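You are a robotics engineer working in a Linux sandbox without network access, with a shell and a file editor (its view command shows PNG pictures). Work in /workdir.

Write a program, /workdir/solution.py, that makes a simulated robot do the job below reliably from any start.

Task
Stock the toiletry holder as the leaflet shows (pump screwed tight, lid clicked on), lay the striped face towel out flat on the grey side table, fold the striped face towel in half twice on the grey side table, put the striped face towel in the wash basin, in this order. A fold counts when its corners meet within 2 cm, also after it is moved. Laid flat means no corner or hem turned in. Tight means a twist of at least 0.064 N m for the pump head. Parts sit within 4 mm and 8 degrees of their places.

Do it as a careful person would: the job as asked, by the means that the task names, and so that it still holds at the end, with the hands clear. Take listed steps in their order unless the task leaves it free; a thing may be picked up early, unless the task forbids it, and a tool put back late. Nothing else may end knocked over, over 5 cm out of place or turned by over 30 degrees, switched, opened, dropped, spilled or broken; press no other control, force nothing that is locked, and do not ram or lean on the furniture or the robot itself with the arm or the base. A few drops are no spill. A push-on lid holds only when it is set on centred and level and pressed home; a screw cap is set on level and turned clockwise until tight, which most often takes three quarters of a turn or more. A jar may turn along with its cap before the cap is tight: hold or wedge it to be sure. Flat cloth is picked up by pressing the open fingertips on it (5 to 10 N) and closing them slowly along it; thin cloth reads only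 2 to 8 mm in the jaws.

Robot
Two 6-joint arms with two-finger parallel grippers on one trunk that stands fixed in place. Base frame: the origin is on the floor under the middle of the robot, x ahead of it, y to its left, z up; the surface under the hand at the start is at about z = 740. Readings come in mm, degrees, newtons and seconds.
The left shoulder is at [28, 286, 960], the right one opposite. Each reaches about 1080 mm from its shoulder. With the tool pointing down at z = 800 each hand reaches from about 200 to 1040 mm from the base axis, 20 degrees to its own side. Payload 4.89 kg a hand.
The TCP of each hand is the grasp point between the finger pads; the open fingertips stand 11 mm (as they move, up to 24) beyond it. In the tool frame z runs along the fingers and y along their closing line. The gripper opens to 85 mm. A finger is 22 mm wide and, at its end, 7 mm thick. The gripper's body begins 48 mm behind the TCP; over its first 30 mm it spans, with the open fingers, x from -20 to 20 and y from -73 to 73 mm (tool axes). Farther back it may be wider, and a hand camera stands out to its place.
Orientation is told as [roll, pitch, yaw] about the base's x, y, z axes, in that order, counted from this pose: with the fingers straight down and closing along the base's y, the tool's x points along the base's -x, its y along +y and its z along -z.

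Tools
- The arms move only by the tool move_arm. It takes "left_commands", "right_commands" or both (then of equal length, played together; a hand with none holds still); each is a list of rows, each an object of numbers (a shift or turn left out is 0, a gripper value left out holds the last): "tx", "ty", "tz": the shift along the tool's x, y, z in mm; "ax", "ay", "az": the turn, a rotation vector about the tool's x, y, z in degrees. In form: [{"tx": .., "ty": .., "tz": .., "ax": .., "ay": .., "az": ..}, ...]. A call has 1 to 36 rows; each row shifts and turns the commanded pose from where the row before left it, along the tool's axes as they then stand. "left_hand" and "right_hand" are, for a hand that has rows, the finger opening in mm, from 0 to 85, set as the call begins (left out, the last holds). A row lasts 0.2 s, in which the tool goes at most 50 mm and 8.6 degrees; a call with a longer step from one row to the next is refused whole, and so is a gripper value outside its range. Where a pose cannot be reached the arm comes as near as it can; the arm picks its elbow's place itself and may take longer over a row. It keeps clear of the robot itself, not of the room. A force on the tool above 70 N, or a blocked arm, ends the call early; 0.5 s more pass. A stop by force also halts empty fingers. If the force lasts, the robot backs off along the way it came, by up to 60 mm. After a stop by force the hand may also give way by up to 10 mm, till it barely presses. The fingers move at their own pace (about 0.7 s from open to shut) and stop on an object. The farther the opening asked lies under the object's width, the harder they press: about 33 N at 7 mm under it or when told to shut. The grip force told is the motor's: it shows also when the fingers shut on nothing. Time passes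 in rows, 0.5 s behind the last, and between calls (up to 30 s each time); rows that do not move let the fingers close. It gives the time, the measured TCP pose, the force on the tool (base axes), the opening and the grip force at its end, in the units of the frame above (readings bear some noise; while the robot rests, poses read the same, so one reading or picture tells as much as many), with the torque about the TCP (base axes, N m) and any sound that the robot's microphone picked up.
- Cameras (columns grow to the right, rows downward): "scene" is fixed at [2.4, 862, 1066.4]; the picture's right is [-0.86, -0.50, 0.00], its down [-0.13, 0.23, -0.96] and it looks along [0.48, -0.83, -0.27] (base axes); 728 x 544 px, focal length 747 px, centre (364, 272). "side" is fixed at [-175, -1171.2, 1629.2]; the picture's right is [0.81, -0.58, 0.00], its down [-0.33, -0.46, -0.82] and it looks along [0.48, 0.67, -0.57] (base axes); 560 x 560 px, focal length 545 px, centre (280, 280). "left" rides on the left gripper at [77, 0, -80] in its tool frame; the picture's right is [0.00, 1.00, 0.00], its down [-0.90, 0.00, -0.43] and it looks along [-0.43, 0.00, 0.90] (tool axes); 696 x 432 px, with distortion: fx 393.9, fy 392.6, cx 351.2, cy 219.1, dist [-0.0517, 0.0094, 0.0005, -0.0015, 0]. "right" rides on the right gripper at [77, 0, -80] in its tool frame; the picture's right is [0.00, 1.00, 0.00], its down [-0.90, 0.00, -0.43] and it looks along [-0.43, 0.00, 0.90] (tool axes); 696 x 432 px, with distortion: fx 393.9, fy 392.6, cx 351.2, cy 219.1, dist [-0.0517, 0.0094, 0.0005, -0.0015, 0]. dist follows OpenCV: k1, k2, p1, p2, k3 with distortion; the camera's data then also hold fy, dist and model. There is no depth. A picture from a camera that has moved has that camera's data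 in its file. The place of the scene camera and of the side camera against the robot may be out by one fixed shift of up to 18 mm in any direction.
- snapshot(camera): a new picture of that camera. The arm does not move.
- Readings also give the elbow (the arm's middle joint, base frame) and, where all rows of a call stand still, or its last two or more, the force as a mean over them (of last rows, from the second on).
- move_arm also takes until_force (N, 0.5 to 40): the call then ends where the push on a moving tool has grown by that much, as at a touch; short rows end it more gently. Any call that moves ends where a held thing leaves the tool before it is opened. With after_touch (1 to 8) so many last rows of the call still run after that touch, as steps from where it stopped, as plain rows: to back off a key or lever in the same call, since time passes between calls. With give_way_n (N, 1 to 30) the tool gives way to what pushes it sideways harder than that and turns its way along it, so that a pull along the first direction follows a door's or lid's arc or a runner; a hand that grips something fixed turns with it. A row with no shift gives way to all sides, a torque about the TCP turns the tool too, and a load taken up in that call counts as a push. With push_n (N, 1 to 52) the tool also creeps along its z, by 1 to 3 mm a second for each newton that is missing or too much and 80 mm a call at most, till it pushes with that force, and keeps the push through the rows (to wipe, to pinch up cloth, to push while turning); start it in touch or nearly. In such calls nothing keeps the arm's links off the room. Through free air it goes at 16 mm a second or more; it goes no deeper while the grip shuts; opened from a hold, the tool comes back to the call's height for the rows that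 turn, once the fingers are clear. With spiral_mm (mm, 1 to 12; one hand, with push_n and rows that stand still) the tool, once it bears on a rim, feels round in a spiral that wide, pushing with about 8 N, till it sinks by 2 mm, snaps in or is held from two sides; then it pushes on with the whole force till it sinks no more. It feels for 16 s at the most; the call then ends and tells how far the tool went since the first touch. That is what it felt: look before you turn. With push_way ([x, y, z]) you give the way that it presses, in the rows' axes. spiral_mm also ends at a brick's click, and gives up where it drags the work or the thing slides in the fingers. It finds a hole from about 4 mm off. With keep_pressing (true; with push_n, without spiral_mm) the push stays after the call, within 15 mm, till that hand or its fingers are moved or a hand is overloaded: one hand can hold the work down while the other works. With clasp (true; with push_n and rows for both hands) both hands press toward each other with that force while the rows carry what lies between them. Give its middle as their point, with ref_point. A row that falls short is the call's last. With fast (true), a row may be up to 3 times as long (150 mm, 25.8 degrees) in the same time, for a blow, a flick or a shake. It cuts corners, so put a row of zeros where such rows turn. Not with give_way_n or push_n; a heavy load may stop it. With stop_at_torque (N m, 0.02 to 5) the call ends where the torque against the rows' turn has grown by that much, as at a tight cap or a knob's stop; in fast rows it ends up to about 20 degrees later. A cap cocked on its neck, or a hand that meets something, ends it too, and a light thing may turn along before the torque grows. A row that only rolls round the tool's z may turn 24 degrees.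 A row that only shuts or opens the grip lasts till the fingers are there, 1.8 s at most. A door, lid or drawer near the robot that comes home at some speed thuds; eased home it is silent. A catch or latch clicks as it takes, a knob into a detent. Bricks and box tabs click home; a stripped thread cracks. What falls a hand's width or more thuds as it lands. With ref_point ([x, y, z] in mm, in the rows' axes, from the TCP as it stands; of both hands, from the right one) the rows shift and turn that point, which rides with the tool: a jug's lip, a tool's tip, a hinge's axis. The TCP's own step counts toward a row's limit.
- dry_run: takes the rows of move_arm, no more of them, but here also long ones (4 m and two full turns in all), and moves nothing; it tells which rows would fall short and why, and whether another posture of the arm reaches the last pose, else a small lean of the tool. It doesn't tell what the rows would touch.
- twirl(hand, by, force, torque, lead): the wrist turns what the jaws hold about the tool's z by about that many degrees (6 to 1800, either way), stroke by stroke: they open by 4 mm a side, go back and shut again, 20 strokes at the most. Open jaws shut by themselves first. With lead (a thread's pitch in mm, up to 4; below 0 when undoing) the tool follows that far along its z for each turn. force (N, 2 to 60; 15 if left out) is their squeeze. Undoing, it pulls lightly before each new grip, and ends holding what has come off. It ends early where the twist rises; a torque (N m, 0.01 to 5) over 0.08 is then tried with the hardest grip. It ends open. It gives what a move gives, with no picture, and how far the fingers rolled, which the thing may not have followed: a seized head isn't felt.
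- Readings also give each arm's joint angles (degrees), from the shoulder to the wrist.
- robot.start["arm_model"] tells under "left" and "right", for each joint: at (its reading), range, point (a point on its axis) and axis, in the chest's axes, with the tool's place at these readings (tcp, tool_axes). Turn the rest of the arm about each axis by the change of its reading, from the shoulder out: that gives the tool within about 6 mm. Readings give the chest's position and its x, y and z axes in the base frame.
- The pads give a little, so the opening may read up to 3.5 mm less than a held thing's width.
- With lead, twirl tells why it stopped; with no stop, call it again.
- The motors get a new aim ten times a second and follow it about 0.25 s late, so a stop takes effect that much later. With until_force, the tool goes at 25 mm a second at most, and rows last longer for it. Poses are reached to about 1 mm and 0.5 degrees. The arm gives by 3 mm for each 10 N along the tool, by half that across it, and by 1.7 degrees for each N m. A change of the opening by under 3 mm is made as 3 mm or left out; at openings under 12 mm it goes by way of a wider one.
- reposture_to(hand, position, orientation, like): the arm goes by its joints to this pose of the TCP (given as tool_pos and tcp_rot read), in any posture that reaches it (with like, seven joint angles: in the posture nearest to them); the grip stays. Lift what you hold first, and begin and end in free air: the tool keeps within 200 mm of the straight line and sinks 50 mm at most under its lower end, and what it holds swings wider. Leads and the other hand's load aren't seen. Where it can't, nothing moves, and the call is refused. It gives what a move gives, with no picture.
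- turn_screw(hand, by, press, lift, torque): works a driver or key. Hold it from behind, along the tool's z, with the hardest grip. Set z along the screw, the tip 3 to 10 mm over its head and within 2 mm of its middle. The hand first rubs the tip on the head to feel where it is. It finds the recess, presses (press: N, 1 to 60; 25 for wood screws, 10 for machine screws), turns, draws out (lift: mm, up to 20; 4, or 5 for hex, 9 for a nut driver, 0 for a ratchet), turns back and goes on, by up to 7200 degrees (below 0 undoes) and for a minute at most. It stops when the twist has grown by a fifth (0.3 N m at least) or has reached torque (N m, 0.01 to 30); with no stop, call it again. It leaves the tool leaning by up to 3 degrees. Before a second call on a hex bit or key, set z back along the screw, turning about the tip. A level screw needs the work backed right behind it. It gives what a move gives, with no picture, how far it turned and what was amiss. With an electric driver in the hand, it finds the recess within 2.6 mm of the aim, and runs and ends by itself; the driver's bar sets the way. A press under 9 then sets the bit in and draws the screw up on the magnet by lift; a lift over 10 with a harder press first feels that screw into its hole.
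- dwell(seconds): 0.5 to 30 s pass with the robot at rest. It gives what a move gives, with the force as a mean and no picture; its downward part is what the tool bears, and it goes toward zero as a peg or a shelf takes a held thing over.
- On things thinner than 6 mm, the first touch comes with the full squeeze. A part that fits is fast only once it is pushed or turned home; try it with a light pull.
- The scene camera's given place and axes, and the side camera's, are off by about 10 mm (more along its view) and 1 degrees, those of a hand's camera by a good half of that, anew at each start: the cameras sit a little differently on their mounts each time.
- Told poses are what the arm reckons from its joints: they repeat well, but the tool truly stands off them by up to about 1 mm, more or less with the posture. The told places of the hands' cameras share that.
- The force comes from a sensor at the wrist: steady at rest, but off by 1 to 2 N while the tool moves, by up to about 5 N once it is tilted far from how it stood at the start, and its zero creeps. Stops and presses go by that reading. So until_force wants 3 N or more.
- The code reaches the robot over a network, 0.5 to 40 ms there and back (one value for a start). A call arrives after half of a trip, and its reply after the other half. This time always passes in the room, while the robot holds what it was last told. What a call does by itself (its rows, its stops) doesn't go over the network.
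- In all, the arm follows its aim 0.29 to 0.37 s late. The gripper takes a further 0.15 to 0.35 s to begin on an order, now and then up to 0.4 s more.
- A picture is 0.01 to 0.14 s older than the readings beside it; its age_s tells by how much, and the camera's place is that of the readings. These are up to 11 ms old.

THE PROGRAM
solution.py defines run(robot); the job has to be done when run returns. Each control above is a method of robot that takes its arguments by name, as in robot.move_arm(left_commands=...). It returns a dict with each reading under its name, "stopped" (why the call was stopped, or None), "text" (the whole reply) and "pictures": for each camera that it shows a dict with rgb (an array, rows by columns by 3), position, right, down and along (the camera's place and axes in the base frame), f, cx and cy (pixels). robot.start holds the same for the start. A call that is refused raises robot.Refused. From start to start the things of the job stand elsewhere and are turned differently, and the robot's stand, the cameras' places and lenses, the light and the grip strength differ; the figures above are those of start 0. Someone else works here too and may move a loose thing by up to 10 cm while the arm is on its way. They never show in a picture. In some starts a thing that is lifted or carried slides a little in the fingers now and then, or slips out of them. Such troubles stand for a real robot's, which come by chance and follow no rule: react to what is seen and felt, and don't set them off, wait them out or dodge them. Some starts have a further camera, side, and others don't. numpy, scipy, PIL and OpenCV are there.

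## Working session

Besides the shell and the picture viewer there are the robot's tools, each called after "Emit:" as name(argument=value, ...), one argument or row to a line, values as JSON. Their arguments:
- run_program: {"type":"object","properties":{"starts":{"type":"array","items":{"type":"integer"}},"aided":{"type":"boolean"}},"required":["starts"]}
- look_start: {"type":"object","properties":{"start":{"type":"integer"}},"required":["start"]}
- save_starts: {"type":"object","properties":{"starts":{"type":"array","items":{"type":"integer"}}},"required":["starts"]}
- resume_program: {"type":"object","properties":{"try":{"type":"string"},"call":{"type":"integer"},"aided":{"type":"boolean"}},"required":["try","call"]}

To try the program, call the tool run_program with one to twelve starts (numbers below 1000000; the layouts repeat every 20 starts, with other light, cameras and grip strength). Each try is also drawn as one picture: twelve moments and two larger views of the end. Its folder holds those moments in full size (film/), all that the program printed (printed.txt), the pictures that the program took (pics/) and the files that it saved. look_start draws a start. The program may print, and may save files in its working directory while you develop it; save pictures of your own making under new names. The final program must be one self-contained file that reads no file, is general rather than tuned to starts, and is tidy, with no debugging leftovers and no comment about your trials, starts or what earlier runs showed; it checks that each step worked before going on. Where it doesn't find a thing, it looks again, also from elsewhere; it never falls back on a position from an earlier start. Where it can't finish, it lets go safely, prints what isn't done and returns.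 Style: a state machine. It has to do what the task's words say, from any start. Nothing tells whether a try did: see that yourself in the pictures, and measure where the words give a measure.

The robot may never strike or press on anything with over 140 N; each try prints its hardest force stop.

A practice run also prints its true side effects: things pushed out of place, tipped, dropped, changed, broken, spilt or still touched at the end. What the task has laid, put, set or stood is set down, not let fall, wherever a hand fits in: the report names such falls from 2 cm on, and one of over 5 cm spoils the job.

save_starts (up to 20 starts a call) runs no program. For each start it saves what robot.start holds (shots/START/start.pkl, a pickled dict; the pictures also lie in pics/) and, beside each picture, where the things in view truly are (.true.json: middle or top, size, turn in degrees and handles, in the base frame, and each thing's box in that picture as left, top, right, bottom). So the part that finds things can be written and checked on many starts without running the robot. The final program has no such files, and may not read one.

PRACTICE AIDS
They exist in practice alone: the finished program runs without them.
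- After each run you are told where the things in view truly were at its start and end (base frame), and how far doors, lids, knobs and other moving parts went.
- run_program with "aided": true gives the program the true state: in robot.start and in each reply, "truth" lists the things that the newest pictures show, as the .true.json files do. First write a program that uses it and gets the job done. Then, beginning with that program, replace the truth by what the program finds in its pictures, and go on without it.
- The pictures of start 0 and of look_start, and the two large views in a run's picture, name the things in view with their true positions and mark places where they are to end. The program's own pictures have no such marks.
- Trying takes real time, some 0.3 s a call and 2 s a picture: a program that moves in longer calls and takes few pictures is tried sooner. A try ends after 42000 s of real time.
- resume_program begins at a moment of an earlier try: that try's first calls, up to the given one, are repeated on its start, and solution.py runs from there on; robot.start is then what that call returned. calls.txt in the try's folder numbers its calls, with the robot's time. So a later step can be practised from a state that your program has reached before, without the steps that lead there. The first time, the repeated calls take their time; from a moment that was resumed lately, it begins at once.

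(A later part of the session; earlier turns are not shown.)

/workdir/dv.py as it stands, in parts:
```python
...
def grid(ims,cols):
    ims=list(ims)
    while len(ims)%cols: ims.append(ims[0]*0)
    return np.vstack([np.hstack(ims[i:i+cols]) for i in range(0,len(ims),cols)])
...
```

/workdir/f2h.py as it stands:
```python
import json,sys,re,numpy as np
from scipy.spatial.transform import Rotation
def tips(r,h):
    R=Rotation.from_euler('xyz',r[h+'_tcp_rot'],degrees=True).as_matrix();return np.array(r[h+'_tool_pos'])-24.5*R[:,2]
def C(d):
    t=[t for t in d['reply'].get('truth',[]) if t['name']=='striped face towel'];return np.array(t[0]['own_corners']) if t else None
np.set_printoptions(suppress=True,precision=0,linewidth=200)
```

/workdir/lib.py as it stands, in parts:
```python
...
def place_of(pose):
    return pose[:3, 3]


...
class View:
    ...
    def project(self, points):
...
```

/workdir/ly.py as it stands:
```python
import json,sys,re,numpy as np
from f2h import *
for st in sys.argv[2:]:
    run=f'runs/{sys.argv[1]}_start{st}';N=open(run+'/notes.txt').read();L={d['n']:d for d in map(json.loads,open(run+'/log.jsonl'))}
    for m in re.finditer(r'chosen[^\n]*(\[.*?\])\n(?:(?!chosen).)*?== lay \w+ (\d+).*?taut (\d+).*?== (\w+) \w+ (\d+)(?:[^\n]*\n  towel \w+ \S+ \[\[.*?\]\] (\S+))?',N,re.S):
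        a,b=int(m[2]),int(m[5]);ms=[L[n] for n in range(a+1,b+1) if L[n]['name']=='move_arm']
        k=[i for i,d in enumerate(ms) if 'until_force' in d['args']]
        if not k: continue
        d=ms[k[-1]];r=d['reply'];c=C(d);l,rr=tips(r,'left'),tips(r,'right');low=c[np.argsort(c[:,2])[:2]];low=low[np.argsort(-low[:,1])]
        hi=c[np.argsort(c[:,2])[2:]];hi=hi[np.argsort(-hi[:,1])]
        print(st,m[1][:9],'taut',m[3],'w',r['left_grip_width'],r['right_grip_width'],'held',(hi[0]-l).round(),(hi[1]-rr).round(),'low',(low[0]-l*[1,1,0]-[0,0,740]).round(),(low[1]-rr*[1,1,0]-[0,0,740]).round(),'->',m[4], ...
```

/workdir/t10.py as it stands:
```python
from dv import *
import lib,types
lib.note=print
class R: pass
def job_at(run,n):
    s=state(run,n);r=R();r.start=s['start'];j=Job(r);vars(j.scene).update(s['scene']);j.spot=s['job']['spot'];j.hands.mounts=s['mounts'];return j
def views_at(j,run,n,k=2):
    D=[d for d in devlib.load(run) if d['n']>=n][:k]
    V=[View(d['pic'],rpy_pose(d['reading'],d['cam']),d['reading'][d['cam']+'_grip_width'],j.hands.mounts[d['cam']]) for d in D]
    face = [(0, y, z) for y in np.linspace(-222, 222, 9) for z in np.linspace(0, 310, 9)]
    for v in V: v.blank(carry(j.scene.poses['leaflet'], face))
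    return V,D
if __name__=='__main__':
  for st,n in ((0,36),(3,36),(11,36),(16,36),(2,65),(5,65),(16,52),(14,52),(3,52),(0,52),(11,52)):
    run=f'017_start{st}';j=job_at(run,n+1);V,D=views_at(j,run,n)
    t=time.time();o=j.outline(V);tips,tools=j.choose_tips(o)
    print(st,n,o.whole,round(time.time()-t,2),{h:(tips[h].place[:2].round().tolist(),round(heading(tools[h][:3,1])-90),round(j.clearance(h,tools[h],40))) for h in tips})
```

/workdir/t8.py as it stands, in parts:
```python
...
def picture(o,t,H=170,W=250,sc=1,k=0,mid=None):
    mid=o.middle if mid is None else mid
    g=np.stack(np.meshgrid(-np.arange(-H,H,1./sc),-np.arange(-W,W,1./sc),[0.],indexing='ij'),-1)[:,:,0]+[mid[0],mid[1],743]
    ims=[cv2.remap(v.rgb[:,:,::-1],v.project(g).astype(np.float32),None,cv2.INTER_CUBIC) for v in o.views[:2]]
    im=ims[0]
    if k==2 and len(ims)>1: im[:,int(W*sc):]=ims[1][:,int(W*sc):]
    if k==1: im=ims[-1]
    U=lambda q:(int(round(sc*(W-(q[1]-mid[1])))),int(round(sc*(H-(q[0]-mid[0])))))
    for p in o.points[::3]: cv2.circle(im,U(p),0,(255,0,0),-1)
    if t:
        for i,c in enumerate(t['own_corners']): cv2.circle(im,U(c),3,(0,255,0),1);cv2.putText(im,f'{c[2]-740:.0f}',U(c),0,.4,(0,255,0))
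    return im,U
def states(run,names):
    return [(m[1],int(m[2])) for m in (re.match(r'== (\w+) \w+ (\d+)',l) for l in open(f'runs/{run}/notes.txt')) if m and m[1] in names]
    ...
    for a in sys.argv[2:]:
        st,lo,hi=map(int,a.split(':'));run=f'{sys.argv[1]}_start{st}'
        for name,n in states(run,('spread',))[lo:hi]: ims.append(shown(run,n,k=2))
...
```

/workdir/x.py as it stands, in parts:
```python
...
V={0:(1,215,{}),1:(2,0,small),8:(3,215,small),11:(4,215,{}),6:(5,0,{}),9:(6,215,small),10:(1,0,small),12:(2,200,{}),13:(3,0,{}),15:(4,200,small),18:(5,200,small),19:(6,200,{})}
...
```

Emit:
run_program(
  starts=[0,1,8,11,6,9,10,12,13,15,18,19],
  aided=true,
)

```text
start 0: the program ran to its end; ended at 291 s after 153 calls; force stops 0; side effects: wc basin was pushed out of place; picture: runs/022_start0/film.png
truly, at the start (base frame, mm): toiletry holder middle [591.0, 197.0, 763.0], turned 98.0 degrees; body wash bottle middle [424.0, 360.0, 786.0], turned 135.0 degrees; soap dish middle [434.0, 147.0, 755.0], turned -93.0 degrees; guest soap middle [347.0, 311.0, 757.0], turned -93.0 degrees; sipping beaker middle [315.0, 124.0, 781.0], turned 3.0 degrees; pump head middle [396.0, 232.0, 764.0], turned 104.0 degrees; spout lid middle [338.0, 231.0, 761.0], turned -93.0 degrees; striped face towel middle [502.0, -110.0, 763.0], its own corners [[585.0, -27.0, 743.0], [505.0, -152.0, 742.0], [535.0, -220.0, 743.0], [437.0, 30.0, 746.0]], 28% lying open; grey side table top [610.0, -120.0, 740.0], turned -90.0 degrees; basin top [445.0, -445.0, 744.0], turned -93.0 degrees; bed bath leaflet middle [828.0, -127.0, 873.0], turned -94.0 degrees; pump stand middle [438.0, 232.0, 771.0], turned -93.0 degrees; toiletry board middle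 [458.0, 225.0, 743.0], turned -93.0 degrees; wash basin middle [445.0, -445.0, 765.0], turned -93.0 degrees; green school t-shirt middle [778.0, 244.0, 772.0], its own corners (two of the hem, then the upper outer ends) [[699.0, 240.0, 741.0], [771.0, 248.0, 741.0], [827.0, 146.0, 741.0], [723.0, 321.0, 741.0]], the middle of its top edge [862.0, 221.0, 745.0], 20% lying open
truly, at the end (base frame, mm): toiletry holder middle [591.0, 197.0, 763.0], turned 98.0 degrees; body wash bottle middle [424.0, 360.0, 786.0], turned 135.0 degrees; soap dish middle [434.0, 147.0, 755.0], turned -93.0 degrees; guest soap middle [347.0, 311.0, 757.0], turned -93.0 degrees; sipping beaker middle [303.0, 127.0, 781.0], turned 0.0 degrees; pump head middle [396.0, 232.0, 764.0], turned 103.0 degrees; spout lid middle [338.0, 231.0, 761.0], turned -93.0 degrees; striped face towel middle [445.0, -176.0, 751.0], its own corners [[456.0, -76.0, 743.0], [494.0, -353.0, 748.0], [572.0, -196.0, 743.0], [347.0, 41.0, 745.0]], 51% lying open; grey side table top [610.0, -120.0, 740.0], turned -90.0 degrees; basin top [443.0, -552.0, 744.0], turned -90.0 degrees; bed bath leaflet middle [828.0, -127.0, 873.0], turned -94.0 degrees; pump stand middle [438.0, 232.0, 771.0], turned -93.0 degrees; wash basin middle [443.0, -552.0, 765.0], turned -90.0 degrees; toiletry board middle [458.0, 225.0, 743.0], turned -93.0 degrees
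truly, parts that move: art kit box right side turns from 90 (shut) to 0 (open) degrees: 0 at the start, 0 to 0 on the way, 0 at the end

start 1: the program ran to its end; ended at 257 s after 162 calls; force stops 0; side effects: wc basin was pushed out of place; picture: runs/022_start1/film.png
truly, at the start (base frame, mm): toiletry holder middle [510.0, 225.0, 763.0], turned -90.0 degrees; body wash bottle middle [370.0, 323.0, 787.0], turned 42.0 degrees; soap dish middle [390.0, 145.0, 755.0], turned -90.0 degrees; guest soap middle [287.0, 339.0, 757.0], turned -54.0 degrees; sipping beaker middle [260.0, 106.0, 781.0], turned 82.0 degrees; pump head middle [415.0, 254.0, 764.0], turned 8.0 degrees; spout lid middle [290.0, 224.0, 761.0], turned -90.0 degrees; striped face towel middle [466.0, -134.0, 765.0], its own corners [[530.0, -21.0, 743.0], [462.0, -179.0, 742.0], [507.0, -246.0, 743.0], [373.0, -8.0, 746.0]], 28% lying open; grey side table top [560.0, -120.0, 740.0], turned -90.0 degrees; basin top [471.0, -450.0, 744.0], turned -84.0 degrees; green school t-shirt middle [728.0, 245.0, 772.0], its own corners (two of the hem, then the upper outer ends) [[649.0, 240.0, 741.0], [721.0, 248.0, 741.0], [777.0, 146.0, 741.0], [673.0, 322.0, 741.0]], the middle of its top edge [812.0, 222.0, 745.0], 20% lying open; wash basin middle [471.0, -450.0, 765.0], turned -84.0 degrees; bed bath leaflet middle [784.0, -130.0, 873.0], turned -87.0 degrees; spiral notebook middle [745.0, 550.0, 783.0], turned -180.0 degrees; pump stand middle [390.0, 231.0, 771.0], turned -90.0 degrees; toiletry board middle [410.0, 225.0, 743.0], turned -90.0 degrees
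truly, at the end (base frame, mm): toiletry holder middle [510.0, 225.0, 763.0], turned -90.0 degrees; body wash bottle middle [370.0, 323.0, 787.0], turned 42.0 degrees; soap dish middle [390.0, 145.0, 755.0], turned -90.0 degrees; guest soap middle [287.0, 339.0, 757.0], turned -54.0 degrees; sipping beaker middle [260.0, 96.0, 780.0], turned 86.0 degrees; pump head middle [415.0, 254.0, 764.0], turned 8.0 degrees; spout lid middle [290.0, 224.0, 761.0], turned -90.0 degrees; striped face towel middle [374.0, -166.0, 750.0], its own corners [[302.0, 60.0, 767.0], [468.0, -298.0, 743.0], [402.0, -298.0, 750.0], [442.0, 2.0, 743.0]], 48% lying open; grey side table top [560.0, -120.0, 740.0], turned -90.0 degrees; basin top [478.0, -527.0, 744.0], turned -90.0 degrees; bed bath leaflet middle [784.0, -130.0, 873.0], turned -87.0 degrees; pump stand middle [390.0, 231.0, 771.0], turned -90.0 degrees; wash basin middle [478.0, -527.0, 765.0], turned -90.0 degrees; toiletry board middle [410.0, 225.0, 743.0], turned -90.0 degrees
spread a corner was missed

start 8: the program ran to its end; ended at 202 s after 124 calls; force stops 0; side effects: wc basin was pushed out of place; picture: runs/022_start8/film.png
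truly, at the start (base frame, mm): toiletry holder middle [613.0, 282.0, 763.0], turned -88.0 degrees; body wash bottle middle [517.0, 375.0, 787.0], turned 35.0 degrees; soap dish middle [495.0, 198.0, 755.0], turned -88.0 degrees; guest soap middle [401.0, 383.0, 757.0], turned 13.0 degrees; sipping beaker middle [396.0, 145.0, 779.0], turned 19.0 degrees; pump head middle [526.0, 290.0, 758.0], turned 113.0 degrees; spout lid middle [393.0, 274.0, 761.0], turned -88.0 degrees; striped face towel middle [541.0, -73.0, 765.0], its own corners [[612.0, 32.0, 743.0], [535.0, -119.0, 742.0], [580.0, -183.0, 743.0], [452.0, 58.0, 746.0]], 27% lying open; grey side table top [660.0, -70.0, 740.0], turned -90.0 degrees; basin top [525.0, -393.0, 744.0], turned -80.0 degrees; pump stand middle [493.0, 284.0, 771.0], turned -88.0 degrees; toiletry board middle [513.0, 279.0, 743.0], turned -88.0 degrees; wash basin middle [525.0, -393.0, 765.0], turned -80.0 degrees; bed bath leaflet middle [889.0, -51.0, 873.0], turned -90.0 degrees
truly, at the end (base frame, mm): toiletry holder middle [613.0, 282.0, 763.0], turned -88.0 degrees; body wash bottle middle [517.0, 375.0, 787.0], turned 35.0 degrees; soap dish middle [495.0, 198.0, 755.0], turned -88.0 degrees; guest soap middle [401.0, 383.0, 757.0], turned 13.0 degrees; sipping beaker middle [396.0, 145.0, 779.0], turned 19.0 degrees; pump head middle [526.0, 290.0, 758.0], turned 113.0 degrees; spout lid middle [393.0, 274.0, 761.0], turned -88.0 degrees; striped face towel middle [508.0, -493.0, 760.0], its own corners [[587.0, -580.0, 753.0], [619.0, -535.0, 757.0], [564.0, -567.0, 747.0], [598.0, -564.0, 747.0]], 26% lying open; grey side table top [660.0, -70.0, 740.0], turned -90.0 degrees; basin top [538.0, -512.0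, 744.0], turned -89.0 degrees; wash basin middle [538.0, -512.0, 765.0], turned -89.0 degrees; pump stand middle [493.0, 284.0, 771.0], turned -88.0 degrees; toiletry board middle [513.0, 279.0, 743.0], turned -88.0 degrees

start 11: the program ran to its end; ended at 272 s after 160 calls; force stops 0; side effects: wc basin was pushed out of place; picture: runs/022_start11/film.png
truly, at the start (base frame, mm): toiletry holder middle [539.0, 253.0, 762.0], turned 76.0 degrees; body wash bottle middle [426.0, 420.0, 787.0], turned 72.0 degrees; soap dish middle [386.0, 249.0, 755.0], turned -92.0 degrees; guest soap middle [266.0, 419.0, 757.0], turned 142.0 degrees; sipping beaker middle [534.0, 433.0, 781.0], turned 37.0 degrees; pump head middle [417.0, 313.0, 758.0], turned -48.0 degrees; spout lid middle [318.0, 324.0, 761.0], turned 167.0 degrees; striped face towel middle [466.0, -34.0, 765.0], its own corners [[530.0, 79.0, 743.0], [462.0, -80.0, 742.0], [507.0, -146.0, 743.0], [373.0, 92.0, 746.0]], 28% lying open; grey side table top [560.0, -20.0, 740.0], turned -90.0 degrees; basin top [405.0, -347.0, 744.0], turned -91.0 degrees; bed bath leaflet middle [773.0, -10.0, 873.0], turned -93.0 degrees; pump stand middle [388.0, 335.0, 771.0], turned -92.0 degrees; toiletry board middle [408.0, 328.0, 743.0], turned -92.0 degrees; wash basin middle [405.0, -347.0, 765.0], turned -91.0 degrees; green school t-shirt middle [728.0, 344.0, 772.0], its own corners (two of the hem, then the upper outer ends) [[649.0, 340.0, 741.0], [721.0, 348.0, 741.0], [777.0, 246.0, 741.0], [673.0, 421.0, 741.0]], the middle of its top edge [812.0, 321.0, 745.0], 20% lying open
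truly, at the end (base frame, mm): toiletry holder middle [539.0, 253.0, 762.0], turned 76.0 degrees; body wash bottle middle [426.0, 420.0, 787.0], turned 72.0 degrees; soap dish middle [386.0, 249.0, 755.0], turned -92.0 degrees; guest soap middle [266.0, 419.0, 757.0], turned 142.0 degrees; sipping beaker middle [534.0, 433.0, 781.0], turned 37.0 degrees; pump head middle [417.0, 313.0, 758.0], turned -48.0 degrees; spout lid middle [318.0, 324.0, 761.0], turned 167.0 degrees; striped face towel middle [399.0, 2.0, 754.0], its own corners [[466.0, -168.0, 747.0], [443.0, 156.0, 752.0], [445.0, 94.0, 749.0], [483.0, -145.0, 743.0]], 40% lying open; grey side table top [560.0, -20.0, 740.0], turned -90.0 degrees; basin top [404.0, -460.0, 744.0], turned -90.0 degrees; bed bath leaflet middle [773.0, -10.0, 873.0], turned -93.0 degrees; wash basin middle [404.0, -460.0, 765.0], turned -90.0 degrees; pump stand middle [388.0, 335.0, 771.0], turned -92.0 degrees; toiletry board middle [408.0, 328.0, 743.0], turned -92.0 degrees
spread a corner was missed

start 6: the program ran to its end; ended at 190 s after 122 calls; force stops 0; side effects: wc basin was pushed out of place; picture: runs/022_start6/film.png
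truly, at the start (base frame, mm): toiletry holder middle [610.0, 375.0, 763.0], turned -90.0 degrees; body wash bottle middle [490.0, 455.0, 787.0], turned -90.0 degrees; soap dish middle [490.0, 295.0, 755.0], turned -90.0 degrees; guest soap middle [395.0, 455.0, 757.0], turned -90.0 degrees; sipping beaker middle [388.0, 290.0, 781.0], turned -90.0 degrees; pump head middle [438.0, 391.0, 758.0], turned -67.0 degrees; spout lid middle [347.0, 369.0, 761.0], turned -123.0 degrees; striped face towel middle [536.0, 31.0, 765.0], its own corners [[600.0, 140.0, 743.0], [533.0, -19.0, 742.0], [579.0, -79.0, 743.0], [452.0, 164.0, 746.0]], 28% lying open; grey side table top [660.0, 30.0, 740.0], turned -90.0 degrees; basin top [508.0, -313.0, 744.0], turned -90.0 degrees; pump stand middle [490.0, 381.0, 771.0], turned -90.0 degrees; toiletry board middle [510.0, 375.0, 743.0], turned -90.0 degrees; wash basin middle [508.0, -313.0, 765.0], turned -90.0 degrees; bed bath leaflet middle [862.0, 46.0, 873.0], turned -82.0 degrees; green school t-shirt middle [828.0, 394.0, 772.0], its own corners (two of the hem, then the upper outer ends) [[749.0, 390.0, 741.0], [821.0, 398.0, 741.0], [877.0, 296.0, 741.0], [773.0, 471.0, 741.0]], the middle of its top edge [912.0, 371.0, 745.0], 20% lying open
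truly, at the end (base frame, mm): toiletry holder middle [610.0, 375.0, 763.0], turned -90.0 degrees; body wash bottle middle [490.0, 455.0, 787.0], turned -90.0 degrees; soap dish middle [490.0, 295.0, 755.0], turned -90.0 degrees; guest soap middle [395.0, 455.0, 757.0], turned -90.0 degrees; sipping beaker middle [388.0, 290.0, 781.0], turned -90.0 degrees; pump head middle [438.0, 391.0, 758.0], turned -67.0 degrees; spout lid middle [347.0, 369.0, 761.0], turned -123.0 degrees; striped face towel middle [459.0, -356.0, 763.0], its own corners [[549.0, -442.0, 762.0], [498.0, -390.0, 747.0], [537.0, -429.0, 749.0], [549.0, -434.0, 748.0]], 24% lying open; grey side table top [660.0, 30.0, 740.0], turned -90.0 degrees; basin top [508.0, -379.0, 744.0], turned -90.0 degrees; wash basin middle [508.0, -379.0, 765.0], turned -90.0 degrees; pump stand middle [490.0, 381.0, 771.0], turned -90.0 degrees; toiletry board middle [510.0, 375.0, 743.0], turned -90.0 degrees; folded green t-shirt middle [660.0, -285.0, 562.0], turned -89.0 degrees; folded green t-shirt middle [670.0, -281.0, 541.0], turned -91.0 degrees

start 9: the program ran to its end; ended at 252 s after 150 calls; force stops 0; side effects: wc basin was pushed out of place; picture: runs/022_start9/film.png
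truly, at the start (base frame, mm): toiletry holder middle [639.0, 380.0, 763.0], turned -88.0 degrees; body wash bottle middle [468.0, 482.0, 787.0], turned -178.0 degrees; soap dish middle [522.0, 295.0, 755.0], turned -88.0 degrees; guest soap middle [379.0, 462.0, 757.0], turned 21.0 degrees; sipping beaker middle [384.0, 289.0, 781.0], turned 29.0 degrees; pump head middle [553.0, 361.0, 760.0], turned -22.0 degrees; spout lid middle [419.0, 370.0, 761.0], turned -88.0 degrees; striped face towel middle [563.0, -5.0, 765.0], its own corners [[621.0, 104.0, 743.0], [559.0, -53.0, 742.0], [606.0, -117.0, 743.0], [475.0, 127.0, 746.0]], 28% lying open; grey side table top [660.0, 30.0, 740.0], turned -90.0 degrees; basin top [565.0, -318.0, 744.0], turned -85.0 degrees; pump stand middle [519.0, 381.0, 771.0], turned -88.0 degrees; toiletry board middle [539.0, 376.0, 743.0], turned -88.0 degrees; green school t-shirt middle [828.0, 394.0, 772.0], its own corners (two of the hem, then the upper outer ends) [[749.0, 390.0, 741.0], [821.0, 398.0, 741.0], [877.0, 296.0, 741.0], [773.0, 471.0, 741.0]], the middle of its top edge [912.0, 371.0, 745.0], 20% lying open; wash basin middle [565.0, -318.0, 765.0], turned -85.0 degrees; bed bath leaflet middle [845.0, 35.0, 873.0], turned -85.0 degrees
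truly, at the end (base frame, mm): toiletry holder middle [639.0, 380.0, 763.0], turned -88.0 degrees; body wash bottle middle [468.0, 482.0, 787.0], turned -178.0 degrees; soap dish middle [522.0, 295.0, 755.0], turned -88.0 degrees; guest soap middle [379.0, 462.0, 757.0], turned 21.0 degrees; sipping beaker middle [384.0, 289.0, 781.0], turned 29.0 degrees; pump head middle [553.0, 361.0, 760.0], turned -22.0 degrees; spout lid middle [419.0, 370.0, 761.0], turned -88.0 degrees; striped face towel middle [536.0, -372.0, 761.0], its own corners [[637.0, -445.0, 752.0], [584.0, -432.0, 747.0], [596.0, -444.0, 747.0], [638.0, -442.0, 747.0]], 26% lying open; grey side table top [660.0, 30.0, 740.0], turned -90.0 degrees; basin top [552.0, -384.0, 744.0], turned -89.0 degrees; wash basin middle [552.0, -384.0, 765.0], turned -89.0 degrees; pump stand middle [519.0, 381.0, 771.0], turned -88.0 degrees; toiletry board middle [539.0, 376.0, 743.0], turned -88.0 degrees; folded green t-shirt middle [660.0, -285.0, 562.0], turned -89.0 degrees; folded green t-shirt middle [670.0, -281.0, 541.0], turned -91.0 degrees; pile board middle [760.0, -280.0, 528.0], turned -90.0 degrees

start 10: the program ran to its end; ended at 338 s after 212 calls; force stops 0; side effects: wc basin was pushed out of place; picture: runs/022_start10/film.png
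truly, at the start (base frame, mm): toiletry holder middle [621.0, 374.0, 763.0], turned -91.0 degrees; body wash bottle middle [503.0, 456.0, 787.0], turned -91.0 degrees; soap dish middle [500.0, 296.0, 755.0], turned -91.0 degrees; guest soap middle [379.0, 482.0, 757.0], turned -31.0 degrees; sipping beaker middle [398.0, 293.0, 781.0], turned -91.0 degrees; pump head middle [496.0, 382.0, 785.0], turned -91.0 degrees; spout lid middle [401.0, 377.0, 761.0], turned -91.0 degrees; striped face towel middle [572.0, 49.0, 765.0], its own corners [[649.0, 150.0, 743.0], [577.0, 1.0, 742.0], [601.0, -61.0, 743.0], [505.0, 197.0, 746.0]], 28% lying open; grey side table top [660.0, 30.0, 740.0], turned -90.0 degrees; basin top [553.0, -306.0, 744.0], turned -95.0 degrees; pump stand middle [501.0, 382.0, 771.0], turned -91.0 degrees; toiletry board middle [521.0, 376.0, 743.0], turned -91.0 degrees; green school t-shirt middle [828.0, 394.0, 772.0], its own corners (two of the hem, then the upper outer ends) [[749.0, 390.0, 741.0], [821.0, 398.0, 741.0], [877.0, 296.0, 741.0], [773.0, 471.0, 741.0]], the middle of its top edge [912.0, 371.0, 745.0], 20% lying open; bed bath leaflet middle [855.0, 39.0, 873.0], turned -96.0 degrees; wash basin middle [553.0, -306.0, 765.0], turned -95.0 degrees; spiral notebook middle [845.0, 700.0, 783.0], turned -180.0 degrees
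truly, at the end (base frame, mm): toiletry holder middle [621.0, 374.0, 763.0], turned -91.0 degrees; body wash bottle middle [503.0, 456.0, 787.0], turned -91.0 degrees; soap dish middle [500.0, 296.0, 755.0], turned -91.0 degrees; guest soap middle [379.0, 482.0, 757.0], turned -31.0 degrees; sipping beaker middle [398.0, 293.0, 781.0], turned -91.0 degrees; pump head middle [496.0, 382.0, 785.0], turned -91.0 degrees; spout lid middle [401.0, 377.0, 761.0], turned -91.0 degrees; striped face towel middle [513.0, -379.0, 760.0], its own corners [[603.0, -437.0, 750.0], [576.0, -442.0, 755.0], [628.0, -416.0, 753.0], [607.0, -438.0, 755.0]], 25% lying open; grey side table top [660.0, 30.0, 740.0], turned -90.0 degrees; basin top [534.0, -381.0, 744.0], turned -90.0 degrees; wash basin middle [534.0, -381.0, 765.0], turned -90.0 degrees; pump stand middle [501.0, 382.0, 771.0], turned -91.0 degrees; toiletry board middle [521.0, 376.0, 743.0], turned -91.0 degrees; pile board middle [760.0, -280.0, 528.0], turned -90.0 degrees

start 12: the program ran to its end; ended at 249 s after 156 calls; force stops 0; side effects: wc basin was pushed out of place; picture: runs/022_start12/film.png
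truly, at the start (base frame, mm): toiletry holder middle [571.0, 325.0, 763.0], turned -91.0 degrees; body wash bottle middle [489.0, 439.0, 787.0], turned 81.0 degrees; soap dish middle [450.0, 247.0, 755.0], turned -91.0 degrees; guest soap middle [357.0, 408.0, 757.0], turned -91.0 degrees; sipping beaker middle [348.0, 243.0, 781.0], turned -91.0 degrees; pump head middle [442.0, 298.0, 764.0], turned -162.0 degrees; spout lid middle [351.0, 327.0, 761.0], turned -91.0 degrees; striped face towel middle [504.0, -15.0, 764.0], its own corners [[574.0, 92.0, 743.0], [497.0, -60.0, 742.0], [531.0, -130.0, 743.0], [420.0, 105.0, 746.0]], 27% lying open; grey side table top [610.0, -20.0, 740.0], turned -90.0 degrees; basin top [523.0, -365.0, 744.0], turned -92.0 degrees; bed bath leaflet middle [791.0, -10.0, 873.0], turned -95.0 degrees; green school t-shirt middle [778.0, 344.0, 772.0], its own corners (two of the hem, then the upper outer ends) [[699.0, 340.0, 741.0], [771.0, 348.0, 741.0], [827.0, 246.0, 741.0], [723.0, 421.0, 741.0]], the middle of its top edge [862.0, 321.0, 745.0], 20% lying open; wash basin middle [523.0, -365.0, 765.0], turned -92.0 degrees; pump stand middle [451.0, 333.0, 771.0], turned -91.0 degrees; toiletry board middle [471.0, 326.0, 743.0], turned -91.0 degrees; spiral notebook middle [795.0, 650.0, 783.0], turned -180.0 degrees
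truly, at the end (base frame, mm): toiletry holder middle [571.0, 325.0, 763.0], turned -91.0 degrees; body wash bottle middle [489.0, 439.0, 787.0], turned 81.0 degrees; soap dish middle [450.0, 247.0, 755.0], turned -91.0 degrees; guest soap middle [357.0, 408.0, 757.0], turned -91.0 degrees; sipping beaker middle [348.0, 243.0, 781.0], turned -91.0 degrees; pump head middle [442.0, 298.0, 764.0], turned -162.0 degrees; spout lid middle [351.0, 327.0, 761.0], turned -91.0 degrees; striped face towel middle [474.0, -415.0, 762.0], its own corners [[588.0, -484.0, 752.0], [513.0, -449.0, 747.0], [544.0, -487.0, 747.0], [583.0, -480.0, 747.0]], 25% lying open; grey side table top [610.0, -20.0, 740.0], turned -90.0 degrees; basin top [506.0, -430.0, 744.0], turned -91.0 degrees; wash basin middle [506.0, -430.0, 765.0], turned -91.0 degrees; pump stand middle [451.0, 333.0, 771.0], turned -91.0 degrees; toiletry board middle [471.0, 326.0, 743.0], turned -91.0 degrees; pile board middle [710.0, -330.0, 528.0], turned -90.0 degrees
truly, parts that move: art kit box lid turns from 90 (shut) to 0 (open) degrees: 0 at the start, 0 to 0 on the way, 0 at the end

start 13: the program ran to its end; ended at 194 s after 124 calls; force stops 0; side effects: wc basin was pushed out of place; picture: runs/022_start13/film.png
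truly, at the start (base frame, mm): toiletry holder middle [560.0, 325.0, 763.0], turned -90.0 degrees; body wash bottle middle [471.0, 473.0, 785.0], turned 151.0 degrees; soap dish middle [440.0, 245.0, 755.0], turned -90.0 degrees; guest soap middle [349.0, 443.0, 757.0], turned 76.0 degrees; sipping beaker middle [329.0, 221.0, 781.0], turned 31.0 degrees; pump head middle [409.0, 298.0, 758.0], turned -103.0 degrees; spout lid middle [340.0, 324.0, 761.0], turned -90.0 degrees; striped face towel middle [473.0, -53.0, 764.0], its own corners [[536.0, 54.0, 743.0], [471.0, -98.0, 742.0], [516.0, -160.0, 743.0], [382.0, 72.0, 746.0]], 28% lying open; grey side table top [610.0, -20.0, 740.0], turned -90.0 degrees; basin top [516.0, -360.0, 744.0], turned -100.0 degrees; wash basin middle [516.0, -360.0, 765.0], turned -100.0 degrees; pump stand middle [440.0, 331.0, 771.0], turned -90.0 degrees; toiletry board middle [460.0, 325.0, 743.0], turned -90.0 degrees; bed bath leaflet middle [813.0, -27.0, 873.0], turned -87.0 degrees; green school t-shirt middle [778.0, 344.0, 772.0], its own corners (two of the hem, then the upper outer ends) [[699.0, 340.0, 741.0], [771.0, 348.0, 741.0], [827.0, 246.0, 741.0], [723.0, 421.0, 741.0]], the middle of its top edge [862.0, 321.0, 745.0], 20% lying open
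truly, at the end (base frame, mm): toiletry holder middle [560.0, 325.0, 763.0], turned -90.0 degrees; body wash bottle middle [471.0, 473.0, 785.0], turned 151.0 degrees; soap dish middle [440.0, 245.0, 755.0], turned -90.0 degrees; guest soap middle [349.0, 443.0, 757.0], turned 76.0 degrees; sipping beaker middle [329.0, 221.0, 781.0], turned 31.0 degrees; pump head middle [409.0, 298.0, 758.0], turned -103.0 degrees; spout lid middle [340.0, 324.0, 761.0], turned -90.0 degrees; striped face towel middle [478.0, -424.0, 761.0], its own corners [[562.0, -504.0, 771.0], [574.0, -441.0, 752.0], [559.0, -500.0, 760.0], [572.0, -497.0, 764.0]], 25% lying open; grey side table top [610.0, -20.0, 740.0], turned -90.0 degrees; basin top [507.0, -438.0, 744.0], turned -93.0 degrees; wash basin middle [507.0, -438.0, 765.0], turned -93.0 degrees; pump stand middle [440.0, 331.0, 771.0], turned -90.0 degrees; toiletry board middle [460.0, 325.0, 743.0], turned -90.0 degrees; pile board middle [710.0, -330.0, 528.0], turned -90.0 degrees
truly, parts that move: art kit box back wall turns from 90 (shut) to 0 (open) degrees: -0 at the start, -0 to -0 on the way, -0 at the end

start 15: the program ran to its end; ended at 265 s after 157 calls; force stops 1, the hardest at 70 N; side effects: none; picture: runs/022_start15/film.png
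truly, at the start (base frame, mm): toiletry holder middle [601.0, 291.0, 763.0], turned -79.0 degrees; body wash bottle middle [487.0, 361.0, 787.0], turned -120.0 degrees; soap dish middle [440.0, 195.0, 755.0], turned -90.0 degrees; guest soap middle [307.0, 362.0, 757.0], turned -137.0 degrees; sipping beaker middle [338.0, 190.0, 781.0], turned -90.0 degrees; pump head middle [464.0, 296.0, 764.0], turned 125.0 degrees; spout lid middle [325.0, 271.0, 761.0], turned 46.0 degrees; striped face towel middle [474.0, -57.0, 764.0], its own corners [[549.0, 40.0, 743.0], [476.0, -102.0, 742.0], [510.0, -164.0, 747.0], [411.0, 80.0, 746.0]], 27% lying open; grey side table top [610.0, -70.0, 740.0], turned -90.0 degrees; basin top [528.0, -429.0, 744.0], turned -94.0 degrees; bed bath leaflet middle [810.0, -76.0, 873.0], turned -84.0 degrees; pump stand middle [440.0, 281.0, 771.0], turned -90.0 degrees; toiletry board middle [460.0, 275.0, 743.0], turned -90.0 degrees; green school t-shirt middle [778.0, 294.0, 772.0], its own corners (two of the hem, then the upper outer ends) [[699.0, 290.0, 741.0], [771.0, 298.0, 741.0], [827.0, 196.0, 741.0], [723.0, 371.0, 741.0]], the middle of its top edge [862.0, 271.0, 745.0], 20% lying open; wash basin middle [528.0, -429.0, 765.0], turned -94.0 degrees; spiral notebook middle [795.0, 600.0, 783.0], turned -180.0 degrees
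truly, at the end (base frame, mm): toiletry holder middle [601.0, 291.0, 763.0], turned -79.0 degrees; body wash bottle middle [487.0, 361.0, 787.0], turned -120.0 degrees; soap dish middle [440.0, 195.0, 755.0], turned -90.0 degrees; guest soap middle [307.0, 362.0, 757.0], turned -137.0 degrees; sipping beaker middle [338.0, 190.0, 781.0], turned -90.0 degrees; pump head middle [464.0, 296.0, 764.0], turned 125.0 degrees; spout lid middle [325.0, 271.0, 761.0], turned 46.0 degrees; striped face towel middle [483.0, -95.0, 744.0], its own corners [[624.0, 109.0, 743.0], [605.0, -309.0, 745.0], [399.0, -300.0, 743.0], [347.0, 108.0, 751.0]], 93% lying open; grey side table top [610.0, -70.0, 740.0], turned -90.0 degrees; basin top [525.0, -478.0, 744.0], turned -90.0 degrees; bed bath leaflet middle [810.0, -76.0, 873.0], turned -84.0 degrees; pump stand middle [440.0, 281.0, 771.0], turned -90.0 degrees; wash basin middle [525.0, -478.0, 765.0], turned -90.0 degrees; toiletry board middle [460.0, 275.0, 743.0], turned -90.0 degrees

start 18: the program ran to its end; ended at 284 s after 185 calls; force stops 0; side effects: wc basin was pushed out of place; picture: runs/022_start18/film.png
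truly, at the start (base frame, mm): toiletry holder middle [522.0, 301.0, 763.0], turned 93.0 degrees; body wash bottle middle [375.0, 364.0, 787.0], turned 100.0 degrees; soap dish middle [390.0, 195.0, 755.0], turned -90.0 degrees; guest soap middle [242.0, 393.0, 755.0], turned 176.0 degrees; sipping beaker middle [257.0, 175.0, 781.0], turned -40.0 degrees; pump head middle [437.0, 276.0, 758.0], turned -35.0 degrees; spout lid middle [262.0, 273.0, 761.0], turned 89.0 degrees; striped face towel middle [471.0, -70.0, 765.0], its own corners [[541.0, 36.0, 743.0], [467.0, -121.0, 742.0], [503.0, -185.0, 743.0], [387.0, 59.0, 746.0]], 28% lying open; grey side table top [560.0, -70.0, 740.0], turned -90.0 degrees; basin top [426.0, -418.0, 744.0], turned -98.0 degrees; green school t-shirt middle [728.0, 294.0, 772.0], its own corners (two of the hem, then the upper outer ends) [[649.0, 290.0, 741.0], [721.0, 298.0, 741.0], [777.0, 196.0, 741.0], [673.0, 371.0, 741.0]], the middle of its top edge [812.0, 271.0, 745.0], 20% lying open; toiletry board middle [410.0, 275.0, 743.0], turned -90.0 degrees; pump stand middle [390.0, 281.0, 771.0], turned -90.0 degrees; bed bath leaflet middle [749.0, -47.0, 873.0], turned -86.0 degrees; wash basin middle [426.0, -418.0, 765.0], turned -98.0 degrees; spiral notebook middle [745.0, 600.0, 783.0], turned -180.0 degrees
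truly, at the end (base frame, mm): toiletry holder middle [522.0, 301.0, 763.0], turned 93.0 degrees; body wash bottle middle [375.0, 364.0, 787.0], turned 101.0 degrees; soap dish middle [390.0, 195.0, 755.0], turned -90.0 degrees; guest soap middle [242.0, 393.0, 755.0], turned 176.0 degrees; sipping beaker middle [242.0, 177.0, 780.0], turned -44.0 degrees; pump head middle [437.0, 276.0, 759.0], turned -35.0 degrees; spout lid middle [262.0, 273.0, 761.0], turned 89.0 degrees; striped face towel middle [366.0, -139.0, 746.0], its own corners [[443.0, -270.0, 752.0], [241.0, 66.0, 763.0], [510.0, 29.0, 744.0], [381.0, -350.0, 743.0]], 66% lying open; grey side table top [560.0, -70.0, 740.0], turned -90.0 degrees; basin top [419.0, -483.0, 744.0], turned -92.0 degrees; wash basin middle [419.0, -483.0, 765.0], turned -92.0 degrees
truly, parts that move: art kit box lid turns from 90 (shut) to 0 (open) degrees: 0 at the start, 0 to 0 on the way, 0 at the end; art kit box back wall turns from 90 (shut) to 0 (open) degrees: -0 at the start, -0 to -0 on the way, -0 at the end
spread a corner was missed
spread a corner was missed

start 19: the program ran to its end; ended at 258 s after 150 calls; force stops 0; side effects: wc basin was pushed out of place; picture: runs/022_start19/film.png
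truly, at the start (base frame, mm): toiletry holder middle [649.0, 343.0, 762.0], turned -102.0 degrees; body wash bottle middle [472.0, 477.0, 787.0], turned -179.0 degrees; soap dish middle [490.0, 295.0, 755.0], turned -90.0 degrees; guest soap middle [354.0, 478.0, 757.0], turned 36.0 degrees; sipping beaker middle [388.0, 290.0, 781.0], turned -90.0 degrees; pump head middle [519.0, 426.0, 759.0], turned -65.0 degrees; spout lid middle [347.0, 369.0, 761.0], turned -113.0 degrees; striped face towel middle [567.0, 33.0, 765.0], its own corners [[646.0, 128.0, 743.0], [561.0, -15.0, 742.0], [598.0, -85.0, 743.0], [484.0, 165.0, 746.0]], 28% lying open; grey side table top [660.0, 30.0, 740.0], turned -90.0 degrees; basin top [533.0, -311.0, 744.0], turned -101.0 degrees; pump stand middle [490.0, 381.0, 771.0], turned -90.0 degrees; green school t-shirt middle [828.0, 394.0, 772.0], its own corners (two of the hem, then the upper outer ends) [[749.0, 390.0, 741.0], [821.0, 398.0, 741.0], [877.0, 296.0, 741.0], [773.0, 471.0, 741.0]], the middle of its top edge [912.0, 371.0, 745.0], 20% lying open; toiletry board middle [510.0, 375.0, 743.0], turned -90.0 degrees; wash basin middle [533.0, -311.0, 765.0], turned -101.0 degrees; bed bath leaflet middle [856.0, 21.0, 873.0], turned -94.0 degrees; spiral notebook middle [845.0, 700.0, 783.0], turned -180.0 degrees
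truly, at the end (base frame, mm): toiletry holder middle [649.0, 343.0, 762.0], turned -102.0 degrees; body wash bottle middle [472.0, 477.0, 787.0], turned -179.0 degrees; soap dish middle [490.0, 295.0, 755.0], turned -90.0 degrees; guest soap middle [354.0, 478.0, 757.0], turned 36.0 degrees; sipping beaker middle [388.0, 290.0, 781.0], turned -90.0 degrees; pump head middle [519.0, 426.0, 759.0], turned -65.0 degrees; spout lid middle [347.0, 369.0, 761.0], turned -113.0 degrees; striped face towel middle [491.0, -414.0, 761.0], its own corners [[550.0, -507.0, 755.0], [528.0, -497.0, 747.0], [528.0, -509.0, 750.0], [554.0, -504.0, 747.0]], 24% lying open; grey side table top [660.0, 30.0, 740.0], turned -90.0 degrees; basin top [513.0, -409.0, 744.0], turned -93.0 degrees; wash basin middle [513.0, -409.0, 765.0], turned -93.0 degrees; pump stand middle [490.0, 381.0, 771.0], turned -90.0 degrees; toiletry board middle [510.0, 375.0, 743.0], turned -90.0 degrees
```

```bash
cd /workdir; export OMP_NUM_THREADS=1 OPENBLAS_NUM_THREADS=1; python ly.py 022 0 1 8 11 6 9 10 12 13 15 18 19 | cut -c1-170; for s in 8 6 9 10 12 13 19; do echo "-- $s"; grep -E ">> (fold|stow)|!!|strains" runs/022_start$s/notes.txt | cut -c1-150; done
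```

```text
0 ['right'] taut 386 w 2.3 5.9 held [-1. -2. 10.] [ 11. -21.   0.] low [   8. -118.   69.] [-23.  48. 176.] -> spread 111.5
0 ['right'] taut 439 w 2.3 6.8 held [-2. -2. 13.] [ 16.  41. -44.] low [  15. -190.  119.] [-19. 115.  57.] -> spread 133.1
0 ['left',  taut 400 w 4.3 3.6 held [2. 5. 3.] [  6. -11.   8.] low [  25. -248.  210.] [-37. -12.  44.] -> spread 124.5
0 ['left'] taut 383 w 2.9 4.3 held [ 4.  7. 10.] [ 10. -16.  17.] low [  40. -236.  237.] [ -8. -21.  42.] -> spread 131.7
0 ['right'] taut 510 w 2.9 2.3 held [-5. -8. 28.] [  7. -12.   3.] low [ -25. -153.  103.] [-14. 164.  79.] -> trail None
1 ['right'] taut 374 w 2.4 2.8 held [-1. -2.  8.] [  7. -12.   3.] low [ 8. -7. 27.] [-70. -12.  69.] -> spread 32.6
1 ['left',  taut 396 w 4.4 4.0 held [ 39.   0. -34.] [-33. -23. -68.] low [ 45. -25. 160.] [  5.   6. 182.] -> spread 80.2
1 ['left',  taut 464 w 3.6 3.6 held [ 5.  8. 15.] [ 39.  66. -37.] low [ -23. -116.   79.] [  7.  84. 171.] -> spread 110.4
8 ['right'] taut 409 w 2.0 4.8 held [-5. -9.  9.] [  6. -11.   6.] low [27. -9. 26.] [-8. -1. 44.] -> spread 11.8
8 [] taut 422 w 2.4 2.0 held [-0. -0.  6.] [-4.  9.  2.] low [-1. 15. 21.] [-21.  24.   9.] -> spread 5.3
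11 ['right'] taut 374 w 2.3 2.9 held [-0. -1.  8.] [  8. -14.   3.] low [16. -7. 27.] [-64. -25.  77.] -> spread 19.1
6 ['right'] taut 380 w 2.8 3.2 held [-1.  0.  9.] [ 5. -8.  3.] low [ 9.  0. 26.] [-29. -27.  72.] -> spread 54.6
6 [] taut 395 w 2.5 3.5 held [-1. -0.  6.] [-1.  2.  2.] low [-2. -2. 24.] [-30. -16.  36.] -> spread 5.4
9 ['right'] taut 374 w 2.4 2.7 held [-1. -3.  8.] [  8. -13.   6.] low [  9. -10.  25.] [ -7. -22.  73.] -> spread 55.3
9 [] taut 407 w 2.4 1.9 held [-1. -2.  4.] [-3.  6.  8.] low [-3.  1. 22.] [-11.  -1.  22.] -> spread 5.3
10 ['right'] taut 375 w 2.4 4.1 held [-2. -3.  9.] [  8. -14.   2.] low [  -2. -107.   56.] [-19.  45. 189.] -> spread 88.4
10 [] taut 413 w 2.4 4.1 held [-2. -2. 18.] [ 20. -19. -45.] low [  23. -170.  153.] [-35.  99.  38.] -> spread 143.8
10 [] taut 411 w 2.4 4.3 held [-4. -5. 20.] [  8. -52. -19.] low [  43. -168.  148.] [-2. 96. 41.] -> spread 143.5
10 [] taut 404 w 2.8 2.4 held [-10. -14.   3.] [-1.  1.  5.] low [  40. -233.  244.] [-13.  26.  27.] -> spread 146.4
10 ['left'] taut 391 w 2.8 2.4 held [ -7.   5. -13.] [-1.  1.  9.] low [ -20. -206.  249.] [-7. 34. 24.] -> spread 119.3
10 [] taut 403 w 2.0 2.4 held [-2. -4.  9.] [-0.  1.  6.] low [-17.   4.  25.] [15. -7. 22.] -> spread 6.1
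12 ['right'] taut 375 w 2.4 3.2 held [ 0. -0.  8.] [  7. -12.   3.] low [10.  2. 27.] [-61.  -8.  59.] -> spread 32.4
12 [] taut 402 w 2.4 3.6 held [ 0. -0.  6.] [-4. 21. -9.] low [  3. -25.  26.] [  8. -31.  64.] -> spread 7.8
13 ['right'] taut 402 w 2.4 3.5 held [-1. -1.  8.] [ 4. -7.  7.] low [10.  1. 25.] [ 6. -4. 56.] -> spread 13.6
13 [] taut 416 w 1.9 2.9 held [-2. -4.  3.] [-0.  2.  2.] low [-15. -36.  12.] [-30. -29.  41.] -> spread 6.0
15 ['right'] taut 372 w 2.3 3.5 held [-0. -1.  9.] [  6. -12.  -0.] low [  15. -120.   69.] [-20.  64. 181.] -> spread 98.8
15 [] taut 413 w 2.0 4.3 held [-3. -6. 12.] [ 33.  -4. -76.] low [  32. -207.  150.] [-24. 101.  29.] -> spread 161.3
15 ['left',  taut 441 w 4.1 4.1 held [ 4.  6. 27.] [ 41.  44. -33.] low [  12. -221.  165.] [-24. 126.  68.] -> spread 175.6
15 ['left'] taut 399 w 2.0 2.3 held [ 2.  3. 25.] [-0.  1.  5.] low [  45. -251.  261.] [-3. -5. 25.] -> spread 161.5
15 ['left'] taut 395 w 2.0 2.3 held [-1. -3. 33.] [ 1. -2. 13.] low [-35.  -1.  47.] [ -8. -18.  35.] -> spread 21.1
15 ['right'] taut 402 w 2.0 3.5 held [-1. -2.  8.] [ 1. -2. 16.] low [ 8. -8. 24.] [ -2. -18.  68.] -> spread 46.4
18 ['right'] taut 398 w 2.4 4.0 held [-1. -3.  8.] [  5. -10.   5.] low [ 5.  1. 25.] [-38.  -5.  57.] -> spread 20.6
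18 [] taut 413 w 2.0 3.2 held [-2. -2.  1.] [-2.  2.  2.] low [-19. -35.  11.] [-24. -30.  40.] -> trail None
18 ['right'] taut 470 w 4.0 2.0 held [ 39.  30. -71.] [  5. -10.  12.] low [ -9. -92. 166.] [  9. 142.  81.] -> spread 128.3
18 []
  hove taut 462 w 4.0 4.0 held [-2. -4. 35.] [-36.  13. -72.] low [ -20. -106.   96.] [ 37.  72. 208.] -> spread 118.7
19 ['right'] taut 377 w 2.7 3.3 held [-2. -1.  8.] [  6. -12.   4.] low [21. -3. 26.] [-42. -26.  63.] -> spread 47.2
19 [] taut 412 w 2.4 2.4 held [-0. -1.  6.] [-5.  8.  5.] low [ 9.  7. 22.] [ 1.  5. 18.] -> spread 6.5
-- 8
  >> fold_long (412,92,5) (405,-322,6) (409,-322,17) (418,83,15) spread 414
  strains {'left': inf, 'right': np.float64(0.009960169860189508)}
  >> fold_short (408,-311,22) (405,-307,4) (407,-307,10) (416,-318,8) spread 16
  >> stow (587,-580,13) (619,-535,17) (564,-567,7) (598,-564,7) spread 64
-- 6
  >> fold_long (412,217,5) (401,-190,13) (404,-201,18) (409,210,15) spread 418
  strains {'left': np.float64(0.0019180322011565936), 'right': np.float64(0.012372733470185207)}
  >> fold_short (400,-185,21) (397,-181,5) (401,-190,9) (400,-194,14) spread 13
  >> stow (549,-442,22) (498,-390,7) (537,-429,9) (549,-434,8) spread 73
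-- 9
  >> fold_long (401,212,5) (398,-200,7) (399,-205,15) (402,204,17) spread 417
  strains {'left': np.float64(0.001771208024704871), 'right': np.float64(0.012319867783606364)}
  >> fold_short (401,-197,19) (399,-187,3) (399,-192,8) (404,-205,8) spread 19
  >> stow (623,-447,14) (616,-415,8) (602,-440,7) (632,-441,7) spread 33
  >> stow (642,-444,11) (609,-430,7) (604,-446,7) (645,-439,7) spread 42
  >> stow (637,-445,12) (584,-432,7) (596,-444,7) (638,-442,7) spread 55
-- 10
  >> fold_long (405,203,14) (411,-207,15) (406,-202,7) (405,206,9) spread 413
  strains {'left': np.float64(0.001700921482629871), 'right': np.float64(0.012304916037048468)}
  >> fold_short (411,-209,10) (412,-194,7) (407,-189,3) (408,-198,17) spread 20
  >> stow (605,-435,12) (583,-438,18) (619,-432,14) (602,-440,19) spread 36
  >> stow (603,-437,10) (576,-442,15) (628,-416,13) (607,-438,15) spread 58
-- 12
  >> fold_long (340,165,3) (299,-242,6) (300,-248,16) (341,157,16) spread 415
  strains {'left': np.float64(0.001362982193944846), 'right': np.float64(0.3756297599149469)}
  >> fold_short (301,-233,21) (302,-232,3) (301,-237,8) (302,-240,14) spread 8
  >> stow (578,-488,24) (580,-447,20) (572,-479,10) (582,-476,15) spread 41
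  >> stow (594,-486,12) (576,-456,10) (565,-490,7) (593,-480,7) spread 36
  >> stow (588,-484,12) (513,-449,7) (544,-487,7) (583,-480,7) spread 83
-- 13
  >> fold_long (360,148,9) (349,-263,13) (353,-272,17) (360,138,16) spread 420
  strains {'left': np.float64(0.001148523207543433), 'right': np.float64(0.011064084962918962)}
  >> fold_short (353,-260,21) (347,-252,7) (352,-259,9) (352,-268,13) spread 17
  >> stow (562,-504,31) (574,-441,12) (559,-500,20) (572,-497,24) spread 64
-- 19
  >> fold_long (405,191,5) (407,-221,6) (410,-224,15) (407,186,16) spread 415
  strains {'left': np.float64(0.001637980601029397), 'right': np.float64(0.012140030519106957)}
  >> fold_short (412,-205,21) (408,-207,4) (410,-210,10) (415,-215,12) spread 11
  >> stow (577,-478,24) (597,-482,10) (576,-478,13) (586,-472,14) spread 21
  >> stow (559,-496,21) (553,-502,8) (549,-498,13) (564,-492,11) spread 16
  >> stow (550,-507,15) (528,-497,7) (528,-509,10) (554,-504,7) spread 27
```

```bash
cd /workdir; export OMP_NUM_THREADS=1 OPENBLAS_NUM_THREADS=1; cat > t17.py <<'E'
from t8 import *
lib.note=lambda *a:None
def rect(run,n,h=755,H=105,W=150,sc=1.5):
    j=job_at(run,n);V,D=views_at(j,run,n+1,1);t=next((d['truth']['striped face towel'] for d in D if 'striped face towel' in d['truth']),None)
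    mid=place_of(j.scene.poses['basin'])
    g=np.stack(np.meshgrid(-np.arange(-H,H,1./sc),np.arange(-W,W,1./sc),[0.],indexing='ij'),-1)[:,:,0][...,[1,0,2]]+[mid[0],mid[1],h]
    im=cv2.remap(V[0].rgb[:,:,::-1],V[0].project(g).astype(np.float32),None,cv2.INTER_CUBIC)
    U=lambda q:(int(round(sc*(W+(q[0]-mid[0])))),int(round(sc*(H-(q[1]-mid[1])))))
    for i,c in enumerate(t['own_corners']): cv2.circle(im,U(c),3,(0,255,0),1);cv2.putText(im,f'{i}',U(c),0,.4,(0,0,0))
    cv2.putText(im,run+f' {n}',(5,15),0,.5,(255,0,0))
    return im
ims=[]
for st in sys.argv[2:]:
    run=f'{sys.argv[1]}_start{st}'
    for _,n in states(run,('stow','finish'))[1:]: ims.append(rect(run,n))
cv2.imwrite('v/a.png',grid(ims,4))
E
python t17.py 022 9 12 19 10 8 6 13; grep -A12 "== stow" runs/022_start12/notes.txt | head -40 | cut -c1-170
```

```text
== stow bottle 111 164.2
  towel True 28957.5 [[313.2, -30.5], [297.9, -238.4], [439.4, -250.5], [450.6, -49.3]] 132.7
  basin [ 520.33 -428.44  740.04] -0.41563413304464286 0.3896371176613953
  clear 16
  hover right [ 4.8 -1.2]
  pinched [(10.0, [1.0, 2.7, 0.5])]
  way [-1.    0.01  0.  ] [np.float64(0.0), np.float64(0.1), np.float64(0.6), inf, np.float64(1.2), inf, inf] 13.54282355075918
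  way [ 1.   -0.01 -0.  ] [np.float64(0.0), np.float64(0.0), np.float64(0.0), np.float64(0.0), np.float64(0.0), np.float64(0.0), np.float64(0.0)] 13.542823550759067
  let go 7.7 [ 562.7 -428.9  789.3] [-0.4 -1.1  3.6]
  >> stow (578,-488,24) (580,-447,20) (572,-479,10) (582,-476,15) spread 41
== stow bottle 128 194.6
  clear 25
  hover right [-2.3  3.1]
  pinched [(10.4, [1.5, -0.9, 8.8])]
  let go 8.8 [ 562.  -429.2  790. ] [ 0.6 -0.6  3.1]
  >> stow (594,-486,12) (576,-456,10) (565,-490,7) (593,-480,7) spread 36
== stow bottle 141 220.6
  clear 18
  hover right [ 2.3 -1.2]
  pinched [(8.8, [1.1, -0.2, 9.3])]
  let go 6.8 [ 563.1 -428.   789.4] [ 0.6 -0.1  2.3]
  >> stow (588,-484,12) (513,-449,7) (544,-487,7) (583,-480,7) spread 83
== finish bottle 154 247.5
```

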